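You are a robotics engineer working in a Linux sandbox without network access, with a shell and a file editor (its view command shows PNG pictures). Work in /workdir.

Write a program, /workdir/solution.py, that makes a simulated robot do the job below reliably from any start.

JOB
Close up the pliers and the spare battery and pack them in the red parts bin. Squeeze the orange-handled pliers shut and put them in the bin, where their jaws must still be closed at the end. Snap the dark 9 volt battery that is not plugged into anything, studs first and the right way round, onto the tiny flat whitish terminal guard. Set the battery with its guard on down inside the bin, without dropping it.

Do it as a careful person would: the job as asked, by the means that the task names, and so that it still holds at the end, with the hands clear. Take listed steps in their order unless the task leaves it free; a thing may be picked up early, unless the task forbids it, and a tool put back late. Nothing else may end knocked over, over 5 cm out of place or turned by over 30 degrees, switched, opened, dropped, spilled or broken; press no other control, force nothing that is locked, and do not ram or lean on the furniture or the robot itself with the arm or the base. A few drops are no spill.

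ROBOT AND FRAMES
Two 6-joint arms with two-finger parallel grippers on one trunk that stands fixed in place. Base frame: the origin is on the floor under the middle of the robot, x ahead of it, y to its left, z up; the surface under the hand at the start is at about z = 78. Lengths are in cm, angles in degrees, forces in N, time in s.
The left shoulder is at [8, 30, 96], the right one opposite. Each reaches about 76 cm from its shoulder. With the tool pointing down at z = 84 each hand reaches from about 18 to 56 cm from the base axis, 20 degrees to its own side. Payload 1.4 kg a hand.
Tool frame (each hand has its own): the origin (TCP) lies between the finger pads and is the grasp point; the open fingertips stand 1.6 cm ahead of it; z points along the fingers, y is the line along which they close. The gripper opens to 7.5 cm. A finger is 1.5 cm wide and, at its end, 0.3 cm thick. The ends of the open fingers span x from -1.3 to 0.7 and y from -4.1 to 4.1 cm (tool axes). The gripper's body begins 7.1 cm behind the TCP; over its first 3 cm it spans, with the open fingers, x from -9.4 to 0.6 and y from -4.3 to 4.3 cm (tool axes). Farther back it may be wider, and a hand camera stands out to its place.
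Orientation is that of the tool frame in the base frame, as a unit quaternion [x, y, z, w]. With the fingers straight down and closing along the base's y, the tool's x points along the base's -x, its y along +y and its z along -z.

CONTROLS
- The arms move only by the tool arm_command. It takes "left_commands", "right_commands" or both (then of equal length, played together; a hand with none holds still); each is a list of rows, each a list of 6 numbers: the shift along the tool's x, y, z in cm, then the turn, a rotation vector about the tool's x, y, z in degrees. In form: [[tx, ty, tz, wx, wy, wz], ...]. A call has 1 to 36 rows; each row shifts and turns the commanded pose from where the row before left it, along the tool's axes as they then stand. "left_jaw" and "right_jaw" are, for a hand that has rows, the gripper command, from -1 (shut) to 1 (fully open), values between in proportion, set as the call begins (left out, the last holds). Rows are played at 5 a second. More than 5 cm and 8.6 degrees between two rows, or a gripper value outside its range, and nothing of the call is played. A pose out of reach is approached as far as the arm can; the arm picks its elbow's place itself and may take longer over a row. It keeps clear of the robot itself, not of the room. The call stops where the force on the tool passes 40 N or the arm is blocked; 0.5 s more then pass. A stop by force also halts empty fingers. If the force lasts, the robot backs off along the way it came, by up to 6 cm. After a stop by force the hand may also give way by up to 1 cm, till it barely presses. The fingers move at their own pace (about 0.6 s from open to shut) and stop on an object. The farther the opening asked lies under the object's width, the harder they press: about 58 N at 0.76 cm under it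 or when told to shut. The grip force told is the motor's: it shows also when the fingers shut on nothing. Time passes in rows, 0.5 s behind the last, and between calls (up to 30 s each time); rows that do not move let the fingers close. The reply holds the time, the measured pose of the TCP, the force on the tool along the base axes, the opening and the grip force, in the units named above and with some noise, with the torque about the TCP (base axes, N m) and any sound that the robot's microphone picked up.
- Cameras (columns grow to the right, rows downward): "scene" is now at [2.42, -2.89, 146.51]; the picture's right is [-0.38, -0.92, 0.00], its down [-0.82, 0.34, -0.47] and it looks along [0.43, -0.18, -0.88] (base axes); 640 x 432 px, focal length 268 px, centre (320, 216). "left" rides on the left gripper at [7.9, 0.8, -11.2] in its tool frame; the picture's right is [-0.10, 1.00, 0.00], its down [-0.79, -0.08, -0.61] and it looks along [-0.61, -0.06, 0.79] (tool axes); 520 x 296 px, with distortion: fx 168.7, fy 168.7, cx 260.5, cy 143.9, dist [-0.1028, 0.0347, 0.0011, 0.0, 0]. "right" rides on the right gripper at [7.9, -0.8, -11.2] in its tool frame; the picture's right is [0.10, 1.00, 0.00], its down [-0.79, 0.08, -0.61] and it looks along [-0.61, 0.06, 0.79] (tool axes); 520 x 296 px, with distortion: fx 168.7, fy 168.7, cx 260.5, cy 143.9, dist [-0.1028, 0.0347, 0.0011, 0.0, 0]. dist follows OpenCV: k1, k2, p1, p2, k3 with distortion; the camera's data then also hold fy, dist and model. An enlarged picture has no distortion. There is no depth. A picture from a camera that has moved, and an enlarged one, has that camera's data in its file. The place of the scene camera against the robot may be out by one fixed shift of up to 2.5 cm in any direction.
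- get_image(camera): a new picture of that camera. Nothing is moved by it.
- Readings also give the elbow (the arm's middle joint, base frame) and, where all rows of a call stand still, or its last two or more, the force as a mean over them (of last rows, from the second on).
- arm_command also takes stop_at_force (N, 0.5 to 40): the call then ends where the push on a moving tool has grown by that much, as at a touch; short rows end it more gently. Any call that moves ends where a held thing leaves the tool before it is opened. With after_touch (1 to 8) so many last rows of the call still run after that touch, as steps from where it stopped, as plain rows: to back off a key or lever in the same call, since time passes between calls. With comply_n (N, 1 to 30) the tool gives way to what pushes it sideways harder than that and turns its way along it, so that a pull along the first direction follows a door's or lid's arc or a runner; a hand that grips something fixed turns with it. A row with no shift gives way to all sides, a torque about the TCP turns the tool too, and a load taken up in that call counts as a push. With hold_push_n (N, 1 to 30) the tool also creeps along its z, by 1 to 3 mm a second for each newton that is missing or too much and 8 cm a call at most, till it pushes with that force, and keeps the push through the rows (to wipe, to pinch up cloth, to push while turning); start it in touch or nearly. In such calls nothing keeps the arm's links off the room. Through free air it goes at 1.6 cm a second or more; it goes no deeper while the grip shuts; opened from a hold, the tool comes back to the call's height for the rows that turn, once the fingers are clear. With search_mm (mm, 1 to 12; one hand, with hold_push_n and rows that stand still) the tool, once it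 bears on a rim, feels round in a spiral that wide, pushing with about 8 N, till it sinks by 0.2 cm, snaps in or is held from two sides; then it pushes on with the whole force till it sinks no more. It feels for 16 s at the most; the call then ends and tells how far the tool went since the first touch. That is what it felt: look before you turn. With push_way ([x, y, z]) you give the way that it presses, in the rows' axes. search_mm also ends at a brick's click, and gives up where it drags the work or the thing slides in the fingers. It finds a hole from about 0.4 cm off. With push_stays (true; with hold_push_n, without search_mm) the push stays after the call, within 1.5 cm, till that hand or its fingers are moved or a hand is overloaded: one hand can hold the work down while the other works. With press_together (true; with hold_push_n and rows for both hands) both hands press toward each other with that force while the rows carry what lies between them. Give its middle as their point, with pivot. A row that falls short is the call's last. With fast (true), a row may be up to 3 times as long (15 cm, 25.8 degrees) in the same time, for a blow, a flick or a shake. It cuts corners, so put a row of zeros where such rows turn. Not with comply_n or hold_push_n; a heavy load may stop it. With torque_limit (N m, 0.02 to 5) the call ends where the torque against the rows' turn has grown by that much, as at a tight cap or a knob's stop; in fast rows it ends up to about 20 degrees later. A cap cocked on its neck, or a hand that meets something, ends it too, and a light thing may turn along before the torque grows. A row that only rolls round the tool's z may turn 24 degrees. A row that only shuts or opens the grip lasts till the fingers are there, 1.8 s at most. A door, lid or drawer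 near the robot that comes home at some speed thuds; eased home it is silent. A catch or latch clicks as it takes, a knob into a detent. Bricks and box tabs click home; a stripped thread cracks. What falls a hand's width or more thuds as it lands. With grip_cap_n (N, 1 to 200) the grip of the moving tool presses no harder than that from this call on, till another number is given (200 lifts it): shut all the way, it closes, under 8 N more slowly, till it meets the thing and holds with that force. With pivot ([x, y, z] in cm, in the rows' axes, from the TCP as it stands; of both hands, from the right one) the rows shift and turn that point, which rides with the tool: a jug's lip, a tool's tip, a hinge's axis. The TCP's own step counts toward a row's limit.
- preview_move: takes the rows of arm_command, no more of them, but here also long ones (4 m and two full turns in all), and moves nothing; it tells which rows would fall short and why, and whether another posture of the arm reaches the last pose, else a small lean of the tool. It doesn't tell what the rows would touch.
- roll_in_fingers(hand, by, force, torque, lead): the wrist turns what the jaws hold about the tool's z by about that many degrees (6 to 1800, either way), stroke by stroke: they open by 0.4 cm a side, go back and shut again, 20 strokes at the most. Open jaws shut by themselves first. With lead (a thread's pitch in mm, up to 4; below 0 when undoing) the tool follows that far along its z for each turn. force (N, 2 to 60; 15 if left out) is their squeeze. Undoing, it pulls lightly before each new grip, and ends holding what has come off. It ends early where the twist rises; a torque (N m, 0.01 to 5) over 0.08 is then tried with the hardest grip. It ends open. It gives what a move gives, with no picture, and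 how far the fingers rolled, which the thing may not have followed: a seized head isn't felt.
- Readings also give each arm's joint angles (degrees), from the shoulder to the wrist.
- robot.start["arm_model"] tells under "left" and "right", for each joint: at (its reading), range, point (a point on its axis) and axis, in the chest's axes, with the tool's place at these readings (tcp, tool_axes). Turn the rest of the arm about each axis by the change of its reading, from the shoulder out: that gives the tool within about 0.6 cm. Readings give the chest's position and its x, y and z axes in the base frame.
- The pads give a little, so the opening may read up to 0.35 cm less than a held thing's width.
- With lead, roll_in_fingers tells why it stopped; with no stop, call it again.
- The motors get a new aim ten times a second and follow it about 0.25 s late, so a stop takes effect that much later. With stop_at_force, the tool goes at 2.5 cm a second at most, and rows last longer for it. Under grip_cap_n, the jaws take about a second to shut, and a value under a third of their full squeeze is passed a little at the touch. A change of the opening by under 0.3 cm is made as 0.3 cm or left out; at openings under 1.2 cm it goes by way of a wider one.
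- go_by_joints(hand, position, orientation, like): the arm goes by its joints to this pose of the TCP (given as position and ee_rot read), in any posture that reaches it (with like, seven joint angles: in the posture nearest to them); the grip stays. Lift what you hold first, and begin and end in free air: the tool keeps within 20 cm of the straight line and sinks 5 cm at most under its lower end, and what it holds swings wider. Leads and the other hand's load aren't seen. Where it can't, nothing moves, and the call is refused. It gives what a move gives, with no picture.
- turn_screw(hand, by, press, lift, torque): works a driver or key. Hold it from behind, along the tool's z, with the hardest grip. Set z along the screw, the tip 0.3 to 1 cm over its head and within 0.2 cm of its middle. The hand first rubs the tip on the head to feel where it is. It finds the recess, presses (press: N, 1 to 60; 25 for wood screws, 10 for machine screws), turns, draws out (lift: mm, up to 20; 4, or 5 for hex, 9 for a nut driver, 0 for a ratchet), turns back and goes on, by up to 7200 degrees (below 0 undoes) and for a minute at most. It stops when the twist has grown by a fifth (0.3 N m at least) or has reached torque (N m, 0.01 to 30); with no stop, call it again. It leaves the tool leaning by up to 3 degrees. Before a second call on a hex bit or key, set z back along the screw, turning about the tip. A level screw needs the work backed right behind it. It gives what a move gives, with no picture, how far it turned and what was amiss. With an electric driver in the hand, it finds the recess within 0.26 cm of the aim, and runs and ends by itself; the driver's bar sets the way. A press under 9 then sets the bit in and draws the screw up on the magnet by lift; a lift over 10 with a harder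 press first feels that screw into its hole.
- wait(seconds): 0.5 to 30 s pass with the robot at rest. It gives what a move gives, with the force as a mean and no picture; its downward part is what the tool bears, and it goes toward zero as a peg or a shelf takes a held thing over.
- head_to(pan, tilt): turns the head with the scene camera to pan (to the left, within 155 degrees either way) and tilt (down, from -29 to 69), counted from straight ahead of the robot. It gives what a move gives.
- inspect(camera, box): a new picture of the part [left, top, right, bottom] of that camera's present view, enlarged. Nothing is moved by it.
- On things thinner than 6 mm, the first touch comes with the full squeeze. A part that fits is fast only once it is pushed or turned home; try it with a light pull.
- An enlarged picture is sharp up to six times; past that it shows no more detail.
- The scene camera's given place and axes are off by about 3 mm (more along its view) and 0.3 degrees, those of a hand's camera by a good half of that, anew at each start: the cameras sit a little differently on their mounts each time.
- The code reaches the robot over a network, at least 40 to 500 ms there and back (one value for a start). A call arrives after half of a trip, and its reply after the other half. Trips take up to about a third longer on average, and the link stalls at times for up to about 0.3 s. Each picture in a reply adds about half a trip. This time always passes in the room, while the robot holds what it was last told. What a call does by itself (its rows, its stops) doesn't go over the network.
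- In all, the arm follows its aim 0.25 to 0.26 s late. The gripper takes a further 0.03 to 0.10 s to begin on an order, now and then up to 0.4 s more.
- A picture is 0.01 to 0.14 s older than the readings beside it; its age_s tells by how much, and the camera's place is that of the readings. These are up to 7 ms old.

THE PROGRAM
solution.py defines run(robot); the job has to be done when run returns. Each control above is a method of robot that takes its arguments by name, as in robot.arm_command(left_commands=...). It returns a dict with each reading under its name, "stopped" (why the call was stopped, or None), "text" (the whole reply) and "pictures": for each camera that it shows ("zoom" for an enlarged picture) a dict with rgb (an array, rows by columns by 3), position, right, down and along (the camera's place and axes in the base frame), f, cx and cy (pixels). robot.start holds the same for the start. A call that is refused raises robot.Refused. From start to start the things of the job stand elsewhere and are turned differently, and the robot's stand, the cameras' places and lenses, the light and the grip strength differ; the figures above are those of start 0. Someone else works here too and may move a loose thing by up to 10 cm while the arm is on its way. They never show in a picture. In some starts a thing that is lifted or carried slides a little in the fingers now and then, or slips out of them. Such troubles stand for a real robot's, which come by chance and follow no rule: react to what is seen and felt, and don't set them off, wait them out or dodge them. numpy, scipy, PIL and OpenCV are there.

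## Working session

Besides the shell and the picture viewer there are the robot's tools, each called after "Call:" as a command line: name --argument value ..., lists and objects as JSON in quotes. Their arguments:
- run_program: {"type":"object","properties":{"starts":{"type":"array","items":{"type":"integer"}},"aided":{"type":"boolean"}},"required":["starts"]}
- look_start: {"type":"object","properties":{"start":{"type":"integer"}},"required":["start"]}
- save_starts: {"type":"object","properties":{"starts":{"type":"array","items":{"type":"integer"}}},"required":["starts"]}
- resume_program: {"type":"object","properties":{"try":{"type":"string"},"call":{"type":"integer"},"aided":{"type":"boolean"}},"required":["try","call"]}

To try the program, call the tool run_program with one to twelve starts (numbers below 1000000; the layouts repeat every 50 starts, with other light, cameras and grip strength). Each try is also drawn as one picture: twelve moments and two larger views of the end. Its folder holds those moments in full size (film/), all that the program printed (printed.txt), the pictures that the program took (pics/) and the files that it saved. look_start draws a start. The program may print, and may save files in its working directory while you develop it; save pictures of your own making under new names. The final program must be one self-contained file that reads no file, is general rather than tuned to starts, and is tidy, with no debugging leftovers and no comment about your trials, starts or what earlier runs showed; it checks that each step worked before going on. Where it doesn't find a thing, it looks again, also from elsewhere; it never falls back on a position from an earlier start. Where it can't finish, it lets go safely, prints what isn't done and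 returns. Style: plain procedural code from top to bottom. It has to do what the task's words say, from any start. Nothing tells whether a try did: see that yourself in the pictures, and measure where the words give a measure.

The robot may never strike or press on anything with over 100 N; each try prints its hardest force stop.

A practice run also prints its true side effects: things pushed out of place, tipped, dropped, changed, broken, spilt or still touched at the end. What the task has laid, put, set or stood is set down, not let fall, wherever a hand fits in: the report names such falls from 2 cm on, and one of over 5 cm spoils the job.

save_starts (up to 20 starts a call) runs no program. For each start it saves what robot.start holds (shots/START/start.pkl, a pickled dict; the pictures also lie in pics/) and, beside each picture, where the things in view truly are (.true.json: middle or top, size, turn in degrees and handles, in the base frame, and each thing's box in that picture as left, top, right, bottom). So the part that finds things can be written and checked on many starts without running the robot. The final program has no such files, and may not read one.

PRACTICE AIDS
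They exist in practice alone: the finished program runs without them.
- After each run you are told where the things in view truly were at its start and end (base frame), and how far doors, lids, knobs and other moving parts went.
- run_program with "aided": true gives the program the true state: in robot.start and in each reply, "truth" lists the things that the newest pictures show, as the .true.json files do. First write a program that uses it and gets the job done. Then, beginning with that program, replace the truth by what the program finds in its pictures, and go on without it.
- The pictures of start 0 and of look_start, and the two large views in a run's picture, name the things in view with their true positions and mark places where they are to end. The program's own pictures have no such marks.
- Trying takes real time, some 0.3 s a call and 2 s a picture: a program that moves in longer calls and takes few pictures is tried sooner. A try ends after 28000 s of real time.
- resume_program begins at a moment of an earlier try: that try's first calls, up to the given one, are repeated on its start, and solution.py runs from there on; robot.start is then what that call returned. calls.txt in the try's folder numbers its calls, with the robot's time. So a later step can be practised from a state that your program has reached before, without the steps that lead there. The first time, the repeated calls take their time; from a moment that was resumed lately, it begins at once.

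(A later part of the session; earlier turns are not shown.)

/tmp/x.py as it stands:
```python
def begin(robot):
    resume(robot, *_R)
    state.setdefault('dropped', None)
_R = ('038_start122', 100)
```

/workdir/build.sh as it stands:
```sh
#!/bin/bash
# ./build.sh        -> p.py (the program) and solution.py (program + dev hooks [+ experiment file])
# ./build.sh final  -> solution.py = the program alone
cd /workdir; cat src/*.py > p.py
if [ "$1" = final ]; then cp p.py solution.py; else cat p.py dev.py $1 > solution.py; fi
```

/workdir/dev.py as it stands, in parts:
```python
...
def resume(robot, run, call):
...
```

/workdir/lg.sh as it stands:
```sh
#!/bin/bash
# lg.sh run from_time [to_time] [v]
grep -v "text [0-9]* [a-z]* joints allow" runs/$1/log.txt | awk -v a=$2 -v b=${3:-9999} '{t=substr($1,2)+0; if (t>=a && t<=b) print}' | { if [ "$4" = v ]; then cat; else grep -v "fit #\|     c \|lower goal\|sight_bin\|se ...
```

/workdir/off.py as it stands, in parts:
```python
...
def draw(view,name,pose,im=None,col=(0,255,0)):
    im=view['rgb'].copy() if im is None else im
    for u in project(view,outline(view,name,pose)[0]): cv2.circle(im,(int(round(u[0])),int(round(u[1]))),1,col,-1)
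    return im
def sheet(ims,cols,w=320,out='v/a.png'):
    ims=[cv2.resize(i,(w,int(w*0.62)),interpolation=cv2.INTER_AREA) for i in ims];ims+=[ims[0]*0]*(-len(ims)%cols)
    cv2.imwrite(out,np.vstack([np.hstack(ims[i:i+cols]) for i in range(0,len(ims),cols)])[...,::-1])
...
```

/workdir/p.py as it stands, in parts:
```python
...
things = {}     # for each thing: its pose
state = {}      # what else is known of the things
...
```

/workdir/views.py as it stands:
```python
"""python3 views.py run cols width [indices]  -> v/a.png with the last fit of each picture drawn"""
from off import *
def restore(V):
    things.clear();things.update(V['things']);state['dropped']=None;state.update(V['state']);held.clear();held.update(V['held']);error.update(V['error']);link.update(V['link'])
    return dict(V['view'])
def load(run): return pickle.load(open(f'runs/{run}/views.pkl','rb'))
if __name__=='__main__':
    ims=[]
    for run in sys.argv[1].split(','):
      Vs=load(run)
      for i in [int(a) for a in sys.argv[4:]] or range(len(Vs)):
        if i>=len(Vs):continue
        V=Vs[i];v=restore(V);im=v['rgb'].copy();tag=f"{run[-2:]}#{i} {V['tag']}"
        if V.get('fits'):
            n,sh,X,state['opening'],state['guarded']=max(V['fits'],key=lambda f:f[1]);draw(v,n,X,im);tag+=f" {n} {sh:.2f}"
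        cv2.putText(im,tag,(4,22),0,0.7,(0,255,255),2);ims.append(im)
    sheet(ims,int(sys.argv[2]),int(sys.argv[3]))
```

View /workdir/runs/039_start122/film.png

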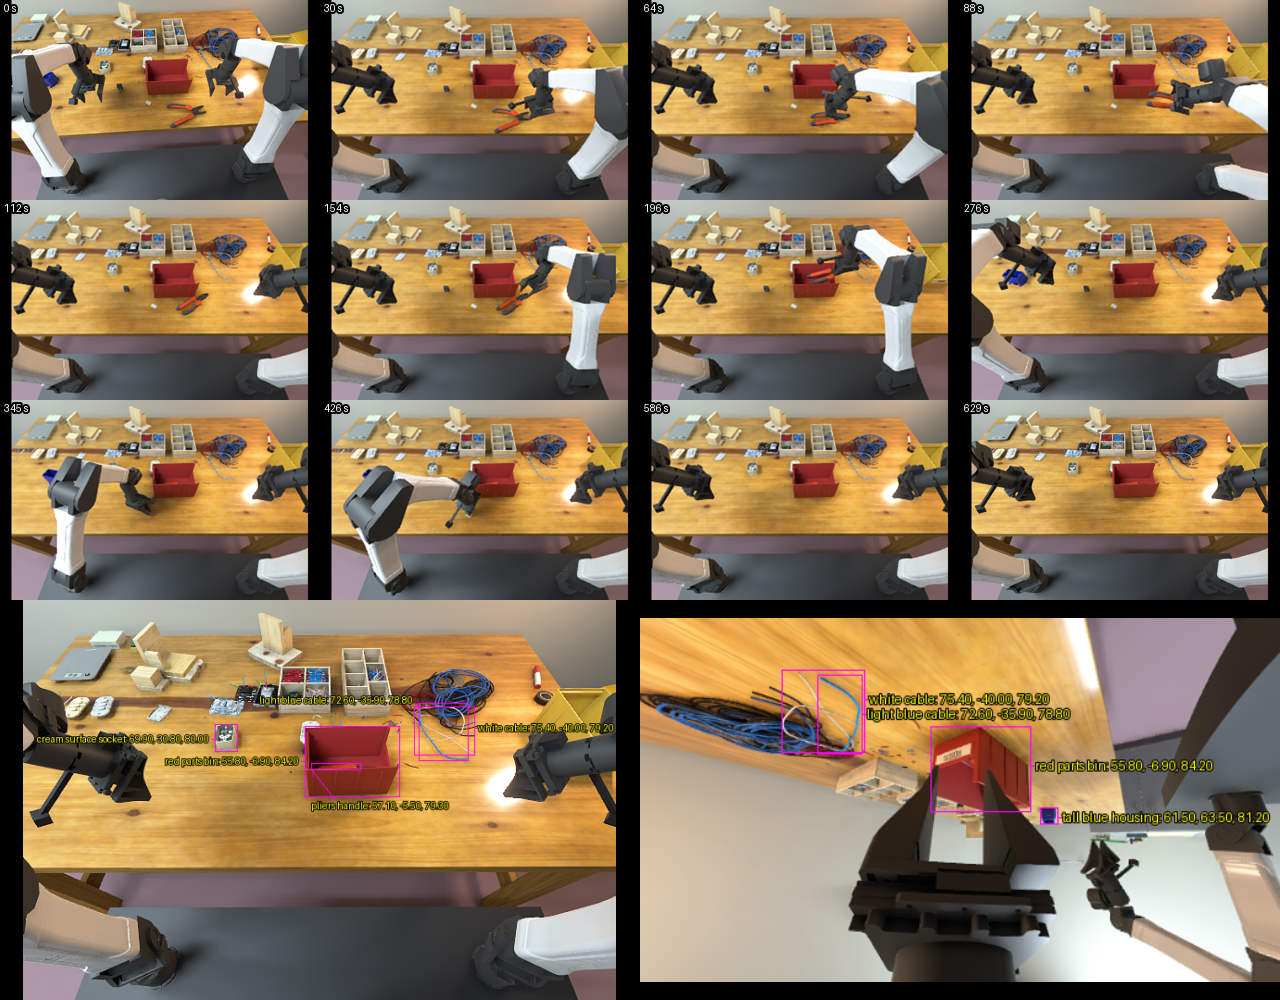

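```bash
cd /workdir && grep -E "PRINT|find -> |choose ->|check_grip|lower ->|!!|check_guard" runs/039_start122/log.txt | cut -c1-220 | head -22; ./lg.sh 039_start122 551 575 v | cut -c1-200; python3 - <<'E'
from views import *
Vs=load('039_start122');ims=[]
for i,V in enumerate(Vs):
    t=V['link']['clock']
    if (225<t<300 and any(f[0]=='pliers' for f in V.get('fits',[])) or 548<t<555 or t>585 and any(f[0]!='bin' for f in V.get('fits',[]))) and len(ims)<12:
        v=restore(V);im=v['rgb'].copy()
        for n in ('pliers','battery'):
            if n in things: draw(v,n,things[n],im,(0,255,0))
        F=[f for f in V['fits'] if f[0]!='bin']
        if F:
            f=max(F,key=lambda f:f[1]);draw(v,f[0],f[2],im,(255,255,0));cv2.putText(im,f"{i} {t:.0f} {f[0]} {f[1]:.2f}",(4,22),0,0.8,(0,255,255),2)
        ims.append(im)
sheet(ims,4,450)
E
```

```text
[112] find -> bin [57.05 -7.9  78.  ] y1.9 t0.0 share 0.96 open 0 head -0.71 TRUE [55.7, -6.9, 84.3] y2.0 t0
[112] find -> pliers [ 48.18 -22.17  78.  ] y-57.2 t0.0 share 0.89 open 0 head -0.71 TRUE [44.1, -18.5, 78.9] y-58.0 t180 pivot [47.4, -21.4, 78.9] open 0.0
[112] find -> battery [54.44 19.09 78.  ] y-89.9 t0.0 share 0.92 open 0 head -0.71 TRUE [53.0, 20.0, 80.3] y-90.0 t0
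[112] find -> guard [44.44  3.28 78.  ] y51.3 t0.0 share 1.00 open 0 head -0.71 TRUE [43.0, 4.3, 78.3] y51.0 t0
[112] choose -> pliers right width 3.1 grip z [-0.17  0.   -0.98] goal [ 58.78 -12.4   81.41] y-85.8 t17.4 final True
[164] lower -> right height -0.02 off [-0.16 -0.07 -0.02] [-0.06  0.45  0.07] F [-7.6, 0.5, 1.3]
[170] check_grip -> slid 0.21 gap 3.16 in tool [0.38 0.13 1.86] now [ 49.05 -22.85  82.11] y-56.4 t0.9 TRUE [44.3, -18.8, 82.9] y-58.0 t179 pivot [47.7, -21.6, 83.0] open -0.0
[170] choose -> pliers right width 3.16 grip z [-0.18 -0.   -0.98] goal [ 57.86 -12.72  81.51] y-88.7 t15.4 final True
[187] check_grip -> slid 0.11 gap 3.16 in tool [0.34 0.19 1.88] now [ 60.39 -14.81  93.91] y-81.0 t27.6 TRUE [57.2, -10.1, 92.9] y-81.0 t153 pivot [59.0, -13.8, 94.5] open -0.0
[204] check_grip -> slid 0.30 gap 3.16 in tool [0.28 0.11 2.03] now [ 58.01 -12.8   85.66] y-87.9 t16.3 TRUE [55.3, -7.8, 85.3] y-88.0 t165 pivot [56.7, -11.9, 86.4] open -0.0
[223] lower -> right height -0.51 off [-0.02 -0.09 -0.4 ] [-0.03  0.34 -0.13] F [-3.9, -0.7, -2.0]
[241] find -> bin [57.11 -7.89 78.  ] y2.0 t0.0 share 0.99 open 0 head -0.67 TRUE [55.8, -6.9, 84.2] y2.0 t0
[241] find -> pliers None share 0.00 open 0 head -0.67 TRUE [54.7, -7.6, 79.3] y-87.0 t180 pivot [56.3, -11.8, 79.3] open 0.0
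[241] find -> battery [54.47 19.09 78.  ] y-90.0 t0.0 share 0.92 open 0 head -0.67 TRUE [53.0, 20.0, 80.3] y-90.0 t0
[241] find -> guard [44.46  3.28 78.  ] y51.3 t0.0 share 1.00 open 0 head -0.67 TRUE [43.0, 4.3, 78.3] y51.0 t0
[249] find -> pliers None share 0.63 open 0 head -0.67 TRUE [54.7, -7.6, 79.3] y-87.0 t180 pivot [56.3, -11.8, 79.3] open 0.0
[271] find -> pliers None share 0.84 open 0 head -0.67 TRUE [54.7, -7.6, 79.3] y-87.0 t180 pivot [56.3, -11.8, 79.3] open 0.0
[278] choose -> guard left width 2.0 grip z [ 0.34 -0.   -0.94] goal [39.  6. 78.] y-150.0 t0.0 final True
[314] lower -> left height -0.10 off [ 0.01  0.12 -0.07] [0.55 0.04 0.05] F [-0.3, -2.2, 2.4]
[322] check_grip -> slid 0.37 gap 1.94 in tool [-0.46  0.18  1.94] now [44.82  2.74 81.68] y50.9 t0.6 TRUE [43.3, 3.9, 82.1] y51.0 t0
[322] choose -> guard left width 1.94 grip z [ 0.34  0.   -0.94] goal [39.  6. 78.] y-120.0 t0.0 final True
[338] check_grip -> slid 0.10 gap 1.94 in tool [-0.52  0.11  1.97] now [39.08  6.2  82.09] y-119.6 t0.3 TRUE [37.9, 7.1, 82.7] y-119.0 t1
[552] fit #78 right battery 0.00 moved [-0.04 -0.03 -0.05] [-0.02 0.01 -0.01]
[552] fit #78 right battery 0.00 moved [0. 0. 0.] [ 0. -0. -0.]
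[552] fit #78 right battery 0.00 moved [0. 0. 0.] [ 0. -0. -0.]
[552] fit #78 right battery 0.00 moved [0. 0. 0.] [-0. -0. 0.]
[552] fit #78 right battery 0.00 moved [0. 0. 0.] [-0. -0. 0.]
[552] fit #78 right battery 0.00 moved [0. 0. 0.] [-0. -0. 0.]
[552] fit #78 right battery 0.00 moved [0. 0. 0.] [-0. -0. 0.]
[552] fit #78 right battery 0.00 moved [-0.18 -0.04 -0.23] [ 0.01 0.17 -0.1 ]
[552] fit #78 right battery 0.00 moved [0. 0. 0.] [-0. 0. -0.]
[552] fit #78 right battery 0.00 moved [-0.14 -0.04 -0.17] [-0.02 0.16 -0.07]
[552] fit #78 right battery 0.00 moved [0. 0. 0.] [-0. 0. -0.]
[552] fit #78 right battery 0.00 moved [-0.1 -0.04 -0.11] [ 0. 0.13 -0.03]
[552] fit #78 right battery 0.00 moved [0. 0. 0.] [-0. 0. -0.]
[552] fit #78 right battery 0.00 moved [-0.04 -0.03 -0.04] [-0.07 0.04 -0.04]
[552] fit #78 right battery 0.00 moved [0. 0. 0.] [0. 0. 0.]
[552] fit #78 right battery 0.00 moved [0. 0. 0.] [0. 0. 0.]
[552] fit #78 right battery 0.00 moved [0. 0. 0.] [0. 0. 0.]
[552] fit #78 right battery 0.00 moved [0. 0. 0.] [-0. 0. -0.]
[552] fit #78 right battery 0.00 moved [0. 0. 0.] [-0. 0. -0.]
[552] fit #78 right battery 0.00 moved [0. 0. 0.] [ 0. 0. -0.]
[552] fit #78 right battery 0.00 moved [0. 0. 0.] [ 0. 0. -0.]
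[552] fit #78 right battery 0.00 moved [0. 0. 0.] [ 0. -0. 0.]
[552] fit #78 right battery 0.00 moved [0. 0. 0.] [ 0. -0. 0.]
[552] fit #78 right battery 0.00 moved [0. 0. 0.] [ 0. 0. -0.]
[552] fit #78 right battery 0.00 moved [0. 0. 0.] [ 0. 0. -0.]
[552] fit #78 right battery 0.00 moved [0. 0. 0.] [-0. -0. 0.]
[552] fit #78 right battery 0.00 moved [0. 0. 0.] [-0. -0. 0.]
[552] fit #78 right battery 0.00 moved [0. 0. 0.] [-0. 0. -0.]
[552] fit #78 right battery 0.00 moved [-0.04 -0.07 -0.03] [-0.8 0.23 0.58]
[552] fit #78 right battery 0.00 moved [-0.05 -0.05 -0.04] [ 0.16 0.12 -0.19]
[552] fit #78 right battery 0.00 moved [0. 0. 0.] [-0. 0. 0.]
[552] check_grip -> slid 0.00 gap 2.51 in tool [1.15 0.23 4.23] now [ 54.82 -14.57 83.06] y-85.7 t6.1 TRUE [54.3, -13.6, 85.7] y-85.0 t6
[556] lower goal [ 54.79 -14.79 83.35]
[557] c [ 54.62 -14.87 86.31] r [-0.41 0.9 -0.2 ] F [4.0, 2.5, 0.7] gap 2.51 strain [ 0.4 -0.26 -0.13] 
[558] c [ 54.7 -14.82 85.09] r [-0.4 0.68 -0.2 ] F [6.2, 2.0, -0.3] gap 2.51 strain [ 0.51 -0.22 0.5 ] 
[559] c [ 54.86 -14.79 84.7 ] r [-0.14 0.1 -0.27] F [5.8, 2.4, 0.0] gap 2.51 strain [ 0.47 -0.22 0.29] 
[560] c [ 54.85 -14.83 84.36] r [-0.06 0. 0.09] F [7.2, 2.8, 0.3] gap 2.51 strain [ 0.44 -0.17 0.34] 
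[561] c [ 54.87 -14.79 84.32] r [ 0.06 -0.11 0.11] F [10.0, 3.2, 1.4] gap 2.51 strain [ 0.36 -0.17 0.08] 
[562] c [ 54.84 -14.72 84.27] r [ 0.06 -0.45 0.23] F [-1.1, -0.3, 1.4] gap 2.51 strain [ 0.33 -0.23 -0.17] 
[563] c [ 54.92 -14.83 84.25] r [-0.03 -0.34 -0.02] F [-3.6, -0.9, 1.0] gap 2.51 strain [ 0.18 -0.2 -0.45] 
[564] c [ 54.93 -14.78 84.3 ] r [ 0.22 -0.56 -0.1 ] F [-3.7, -0.4, -0.9] gap 2.51 strain [ 0.05 -0.21 -0.8 ] 
[564] c [ 54.9 -14.76 84.22] r [ 0.2 -0.56 0.02] F [-6.8, -2.8, 1.5] gap 2.51 strain [-0.07 -0.24 -1.02] 
[565] c [ 54.91 -14.71 84.26] r [ 0.08 -0.45 -0. ] F [-1.4, 0.0, 1.8] gap 2.51 strain [-0.22 -0.33 -1.36] 
[566] c [ 54.87 -14.63 84.12] r [ 0.07 -0.45 0.11] F [-12.3, -4.0, 0.5] gap 2.51 strain [-0.3 -0.49 -1.52] 
[567] c [ 54.97 -14.81 84.06] r [ 0.21 -0.45 -0.1 ] F [-6.0, -2.3, 2.2] gap 2.51 strain [-0.5 -0.48 -1.76] 
[568] c [ 54.81 -14.64 84.25] r [ 0.15 -0.1 0.23] F [-12.2, -4.7, -0.2] gap 2.51 strain [-0.49 -0.61 -1.08] 
[568] lower -> right height 0.71 off [0.03 0.15 0.9 ] [ 0.15 -0.1 0.23] F [-12.2, -4.7, -0.2]
[570] set_gap -> right 3.4: 3.43 force 0.0
[575] route -> right to [ 36.34 -39. 98.8 ] q [-25. -1. 105. 63. 33. -66.] least 2.58 top 101 call 403
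```

View /workdir/v/a.png

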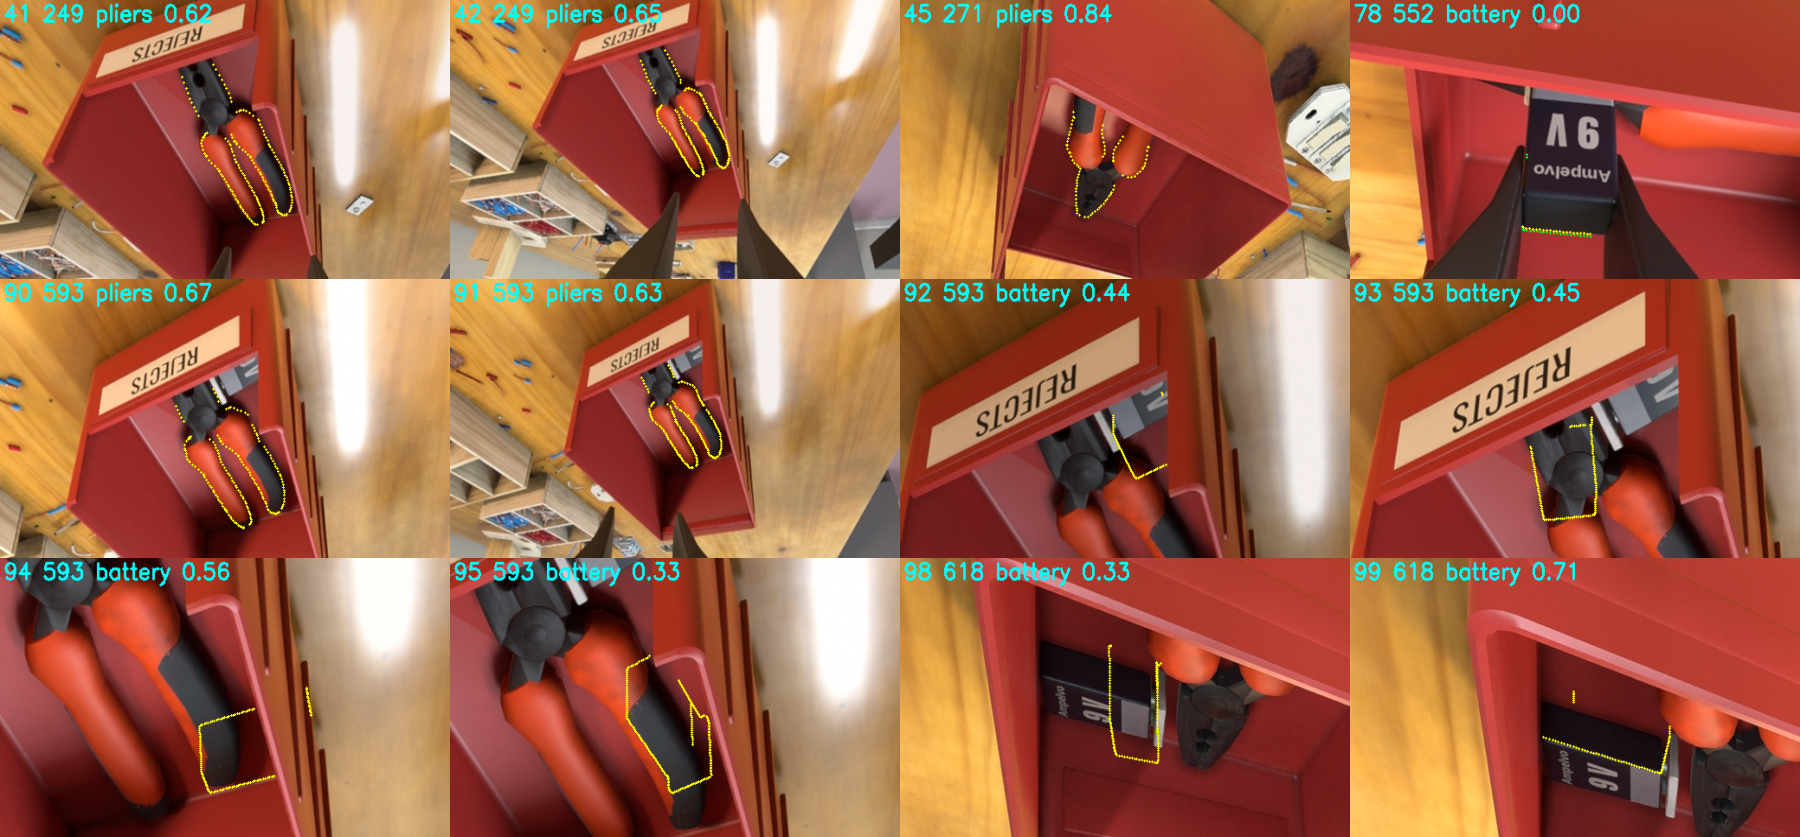

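```bash
cd /workdir && cat > x_res.py <<'E'
def begin(robot):
    resume(robot, *_R)
    state.setdefault('dropped', None)
    W = [v for v in _pickle.load(open(f'/workdir/runs/{_R[0]}/views.pkl', 'rb')) if v['call'] < _R[2]][-1]
    things.update({k: X for k, X in W['things'].items() if k != 'battery'})
E
(cat x_res.py; echo "_R = ('038_start105', 282, 270)") > /tmp/x.py && ./build.sh /tmp/x.py
```

```text
(no output)
```

Call:
resume_program --try "038_start105" --call 282 --aided true

```text
start 105: the program ran to its end; ended at 311 s after 0 calls; force stops 0; side effects: none; picture: runs/040_start105/film.png
truly, at the start (base frame, cm): pliers handle middle [46.7, -23.1, 78.9], turned to 30.0 degrees (shut 0.0, open 30.0); orange combination pliers middle [48.9, -28.1, 78.9], turned -150.0 degrees; battery terminal guard middle [44.9, 9.8, 78.3], turned 46.0 degrees; spare 9 volt battery middle [58.0, 20.0, 80.3], turned -90.0 degrees; short red wire middle [64.5, -26.6, 78.2], turned -116.0 degrees; red parts bin middle [59.5, -4.9, 84.2], turned 8.0 degrees; cream surface socket middle [74.9, 30.8, 80.0], turned -84.0 degrees; light blue cable middle [77.6, -35.9, 78.8]; white cable middle [80.4, -40.0, 79.2]; tall blue housing middle [66.5, 63.5, 81.2], turned -104.0 degrees
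truly, at the end (base frame, cm): pliers handle middle [60.6, -3.0, 79.3], turned to 0.0 degrees (shut 0.0, open 30.0); orange combination pliers middle [63.4, -4.4, 79.3], turned -79.0 degrees; battery terminal guard middle [41.7, 10.1, 78.3], turned -119.0 degrees; spare 9 volt battery middle [50.0, -6.4, 79.3], turned 10.0 degrees; tall blue housing middle [66.5, 63.5, 81.2], turned -104.0 degrees; red parts bin middle [59.6, -4.9, 84.2], turned 8.0 degrees; cream surface socket middle [74.9, 30.8, 80.0], turned -84.0 degrees
truly, parts that move: pliers handle turns from 0 (shut) to 30 (open) degrees: 30 at the start, 0 to 30 on the way, 0 at the end
Traceback (most recent call last):
  File "solution.py", line 1608, in run
    try: (globals().get('experiment') or _run)(_Robot(robot))
         ~~~~~~~~~~~~~~~~~~~~~~~~~~~~~~~~~~~~~^^^^^^^^^^^^^^^
  File "solution.py", line 1501, in run
    begin(robot)
    ~~~~~^^^^^^^
  File "solution.py", line 1624, in begin
    resume(robot, *_R)
    ~~~~~~^^^^^^^^^^^^
TypeError: resume() takes 3 positional arguments but 4 were given
```

```bash
cd /workdir && sed -i 's/resume(robot, \*_R)/resume(robot, *_R[:2])/' x_res.py && (cat x_res.py; echo "_R = ('038_start105', 282, 270)") > /tmp/x.py && ./build.sh /tmp/x.py
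```

```text
(no output)
```

Call:
resume_program --try "038_start105" --call 282 --aided true

```text
start 105: the program ran to its end; ended at 825 s after 455 calls; force stops 0; side effects: none; picture: runs/041_start105/film.png
truly, at the start (base frame, cm): pliers handle middle [46.7, -23.1, 78.9], turned to 30.0 degrees (shut 0.0, open 30.0); orange combination pliers middle [48.9, -28.1, 78.9], turned -150.0 degrees; battery terminal guard middle [44.9, 9.8, 78.3], turned 46.0 degrees; spare 9 volt battery middle [58.0, 20.0, 80.3], turned -90.0 degrees; short red wire middle [64.5, -26.6, 78.2], turned -116.0 degrees; red parts bin middle [59.5, -4.9, 84.2], turned 8.0 degrees; cream surface socket middle [74.9, 30.8, 80.0], turned -84.0 degrees; light blue cable middle [77.6, -35.9, 78.8]; white cable middle [80.4, -40.0, 79.2]; tall blue housing middle [66.5, 63.5, 81.2], turned -104.0 degrees
truly, at the end (base frame, cm): pliers handle middle [60.6, -3.0, 79.3], turned to 0.0 degrees (shut 0.0, open 30.0); orange combination pliers middle [63.4, -4.4, 79.3], turned -79.0 degrees; battery terminal guard middle [59.3, -11.2, 78.7], turned -172.0 degrees; spare 9 volt battery middle [59.3, -11.2, 81.1], turned -172.0 degrees; tall blue housing middle [66.5, 63.5, 81.2], turned -104.0 degrees; cream surface socket middle [74.9, 30.8, 80.0], turned -84.0 degrees; red parts bin middle [59.6, -4.9, 84.2], turned 8.0 degrees
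truly, parts that move: pliers handle turns from 0 (shut) to 30 (open) degrees: 30 at the start, 0 to 30 on the way, 0 at the end; white switch third rocker turns from -7 (shut) to 7 (open) degrees: 7 at the start, 7 to 7 on the way, 7 at the end; white switch second rocker turns from -7 (shut) to 7 (open) degrees: 7 at the start, 7 to 7 on the way, 7 at the end; white switch first rocker turns from -7 (shut) to 7 (open) degrees: -7 at the start, -7 to -7 on the way, -7 at the end
Done.
```

```bash
cd /workdir && sed -i "/log('MISS'/d" src/f_job.py && ./build.sh && cp -r src bak/src_c10 && python3 -m pyflakes p.py; awk '{ if (length($0)>150) print FILENAME": "FNR": "length($0) }' p.py; cat sm.sh
```

```text
p.py: 1443: 154
#!/bin/bash
# sm.sh run : one summary per start
for d in runs/$1_start*; do echo "== ${d#runs/}: $(grep -c . $d/log.txt) lines, $(grep 'END calls' $d/log.txt | cut -c1-40)"; grep "PRINT\|Traceback\|Error\|!!\|MISS\|choose" $d/log.txt | sed 's/  */ /g; s/choose -> //; s/grip z.*goal/goal/' | cut -c1-${W:-110}; done
python3.13: No module named pyflakes
```

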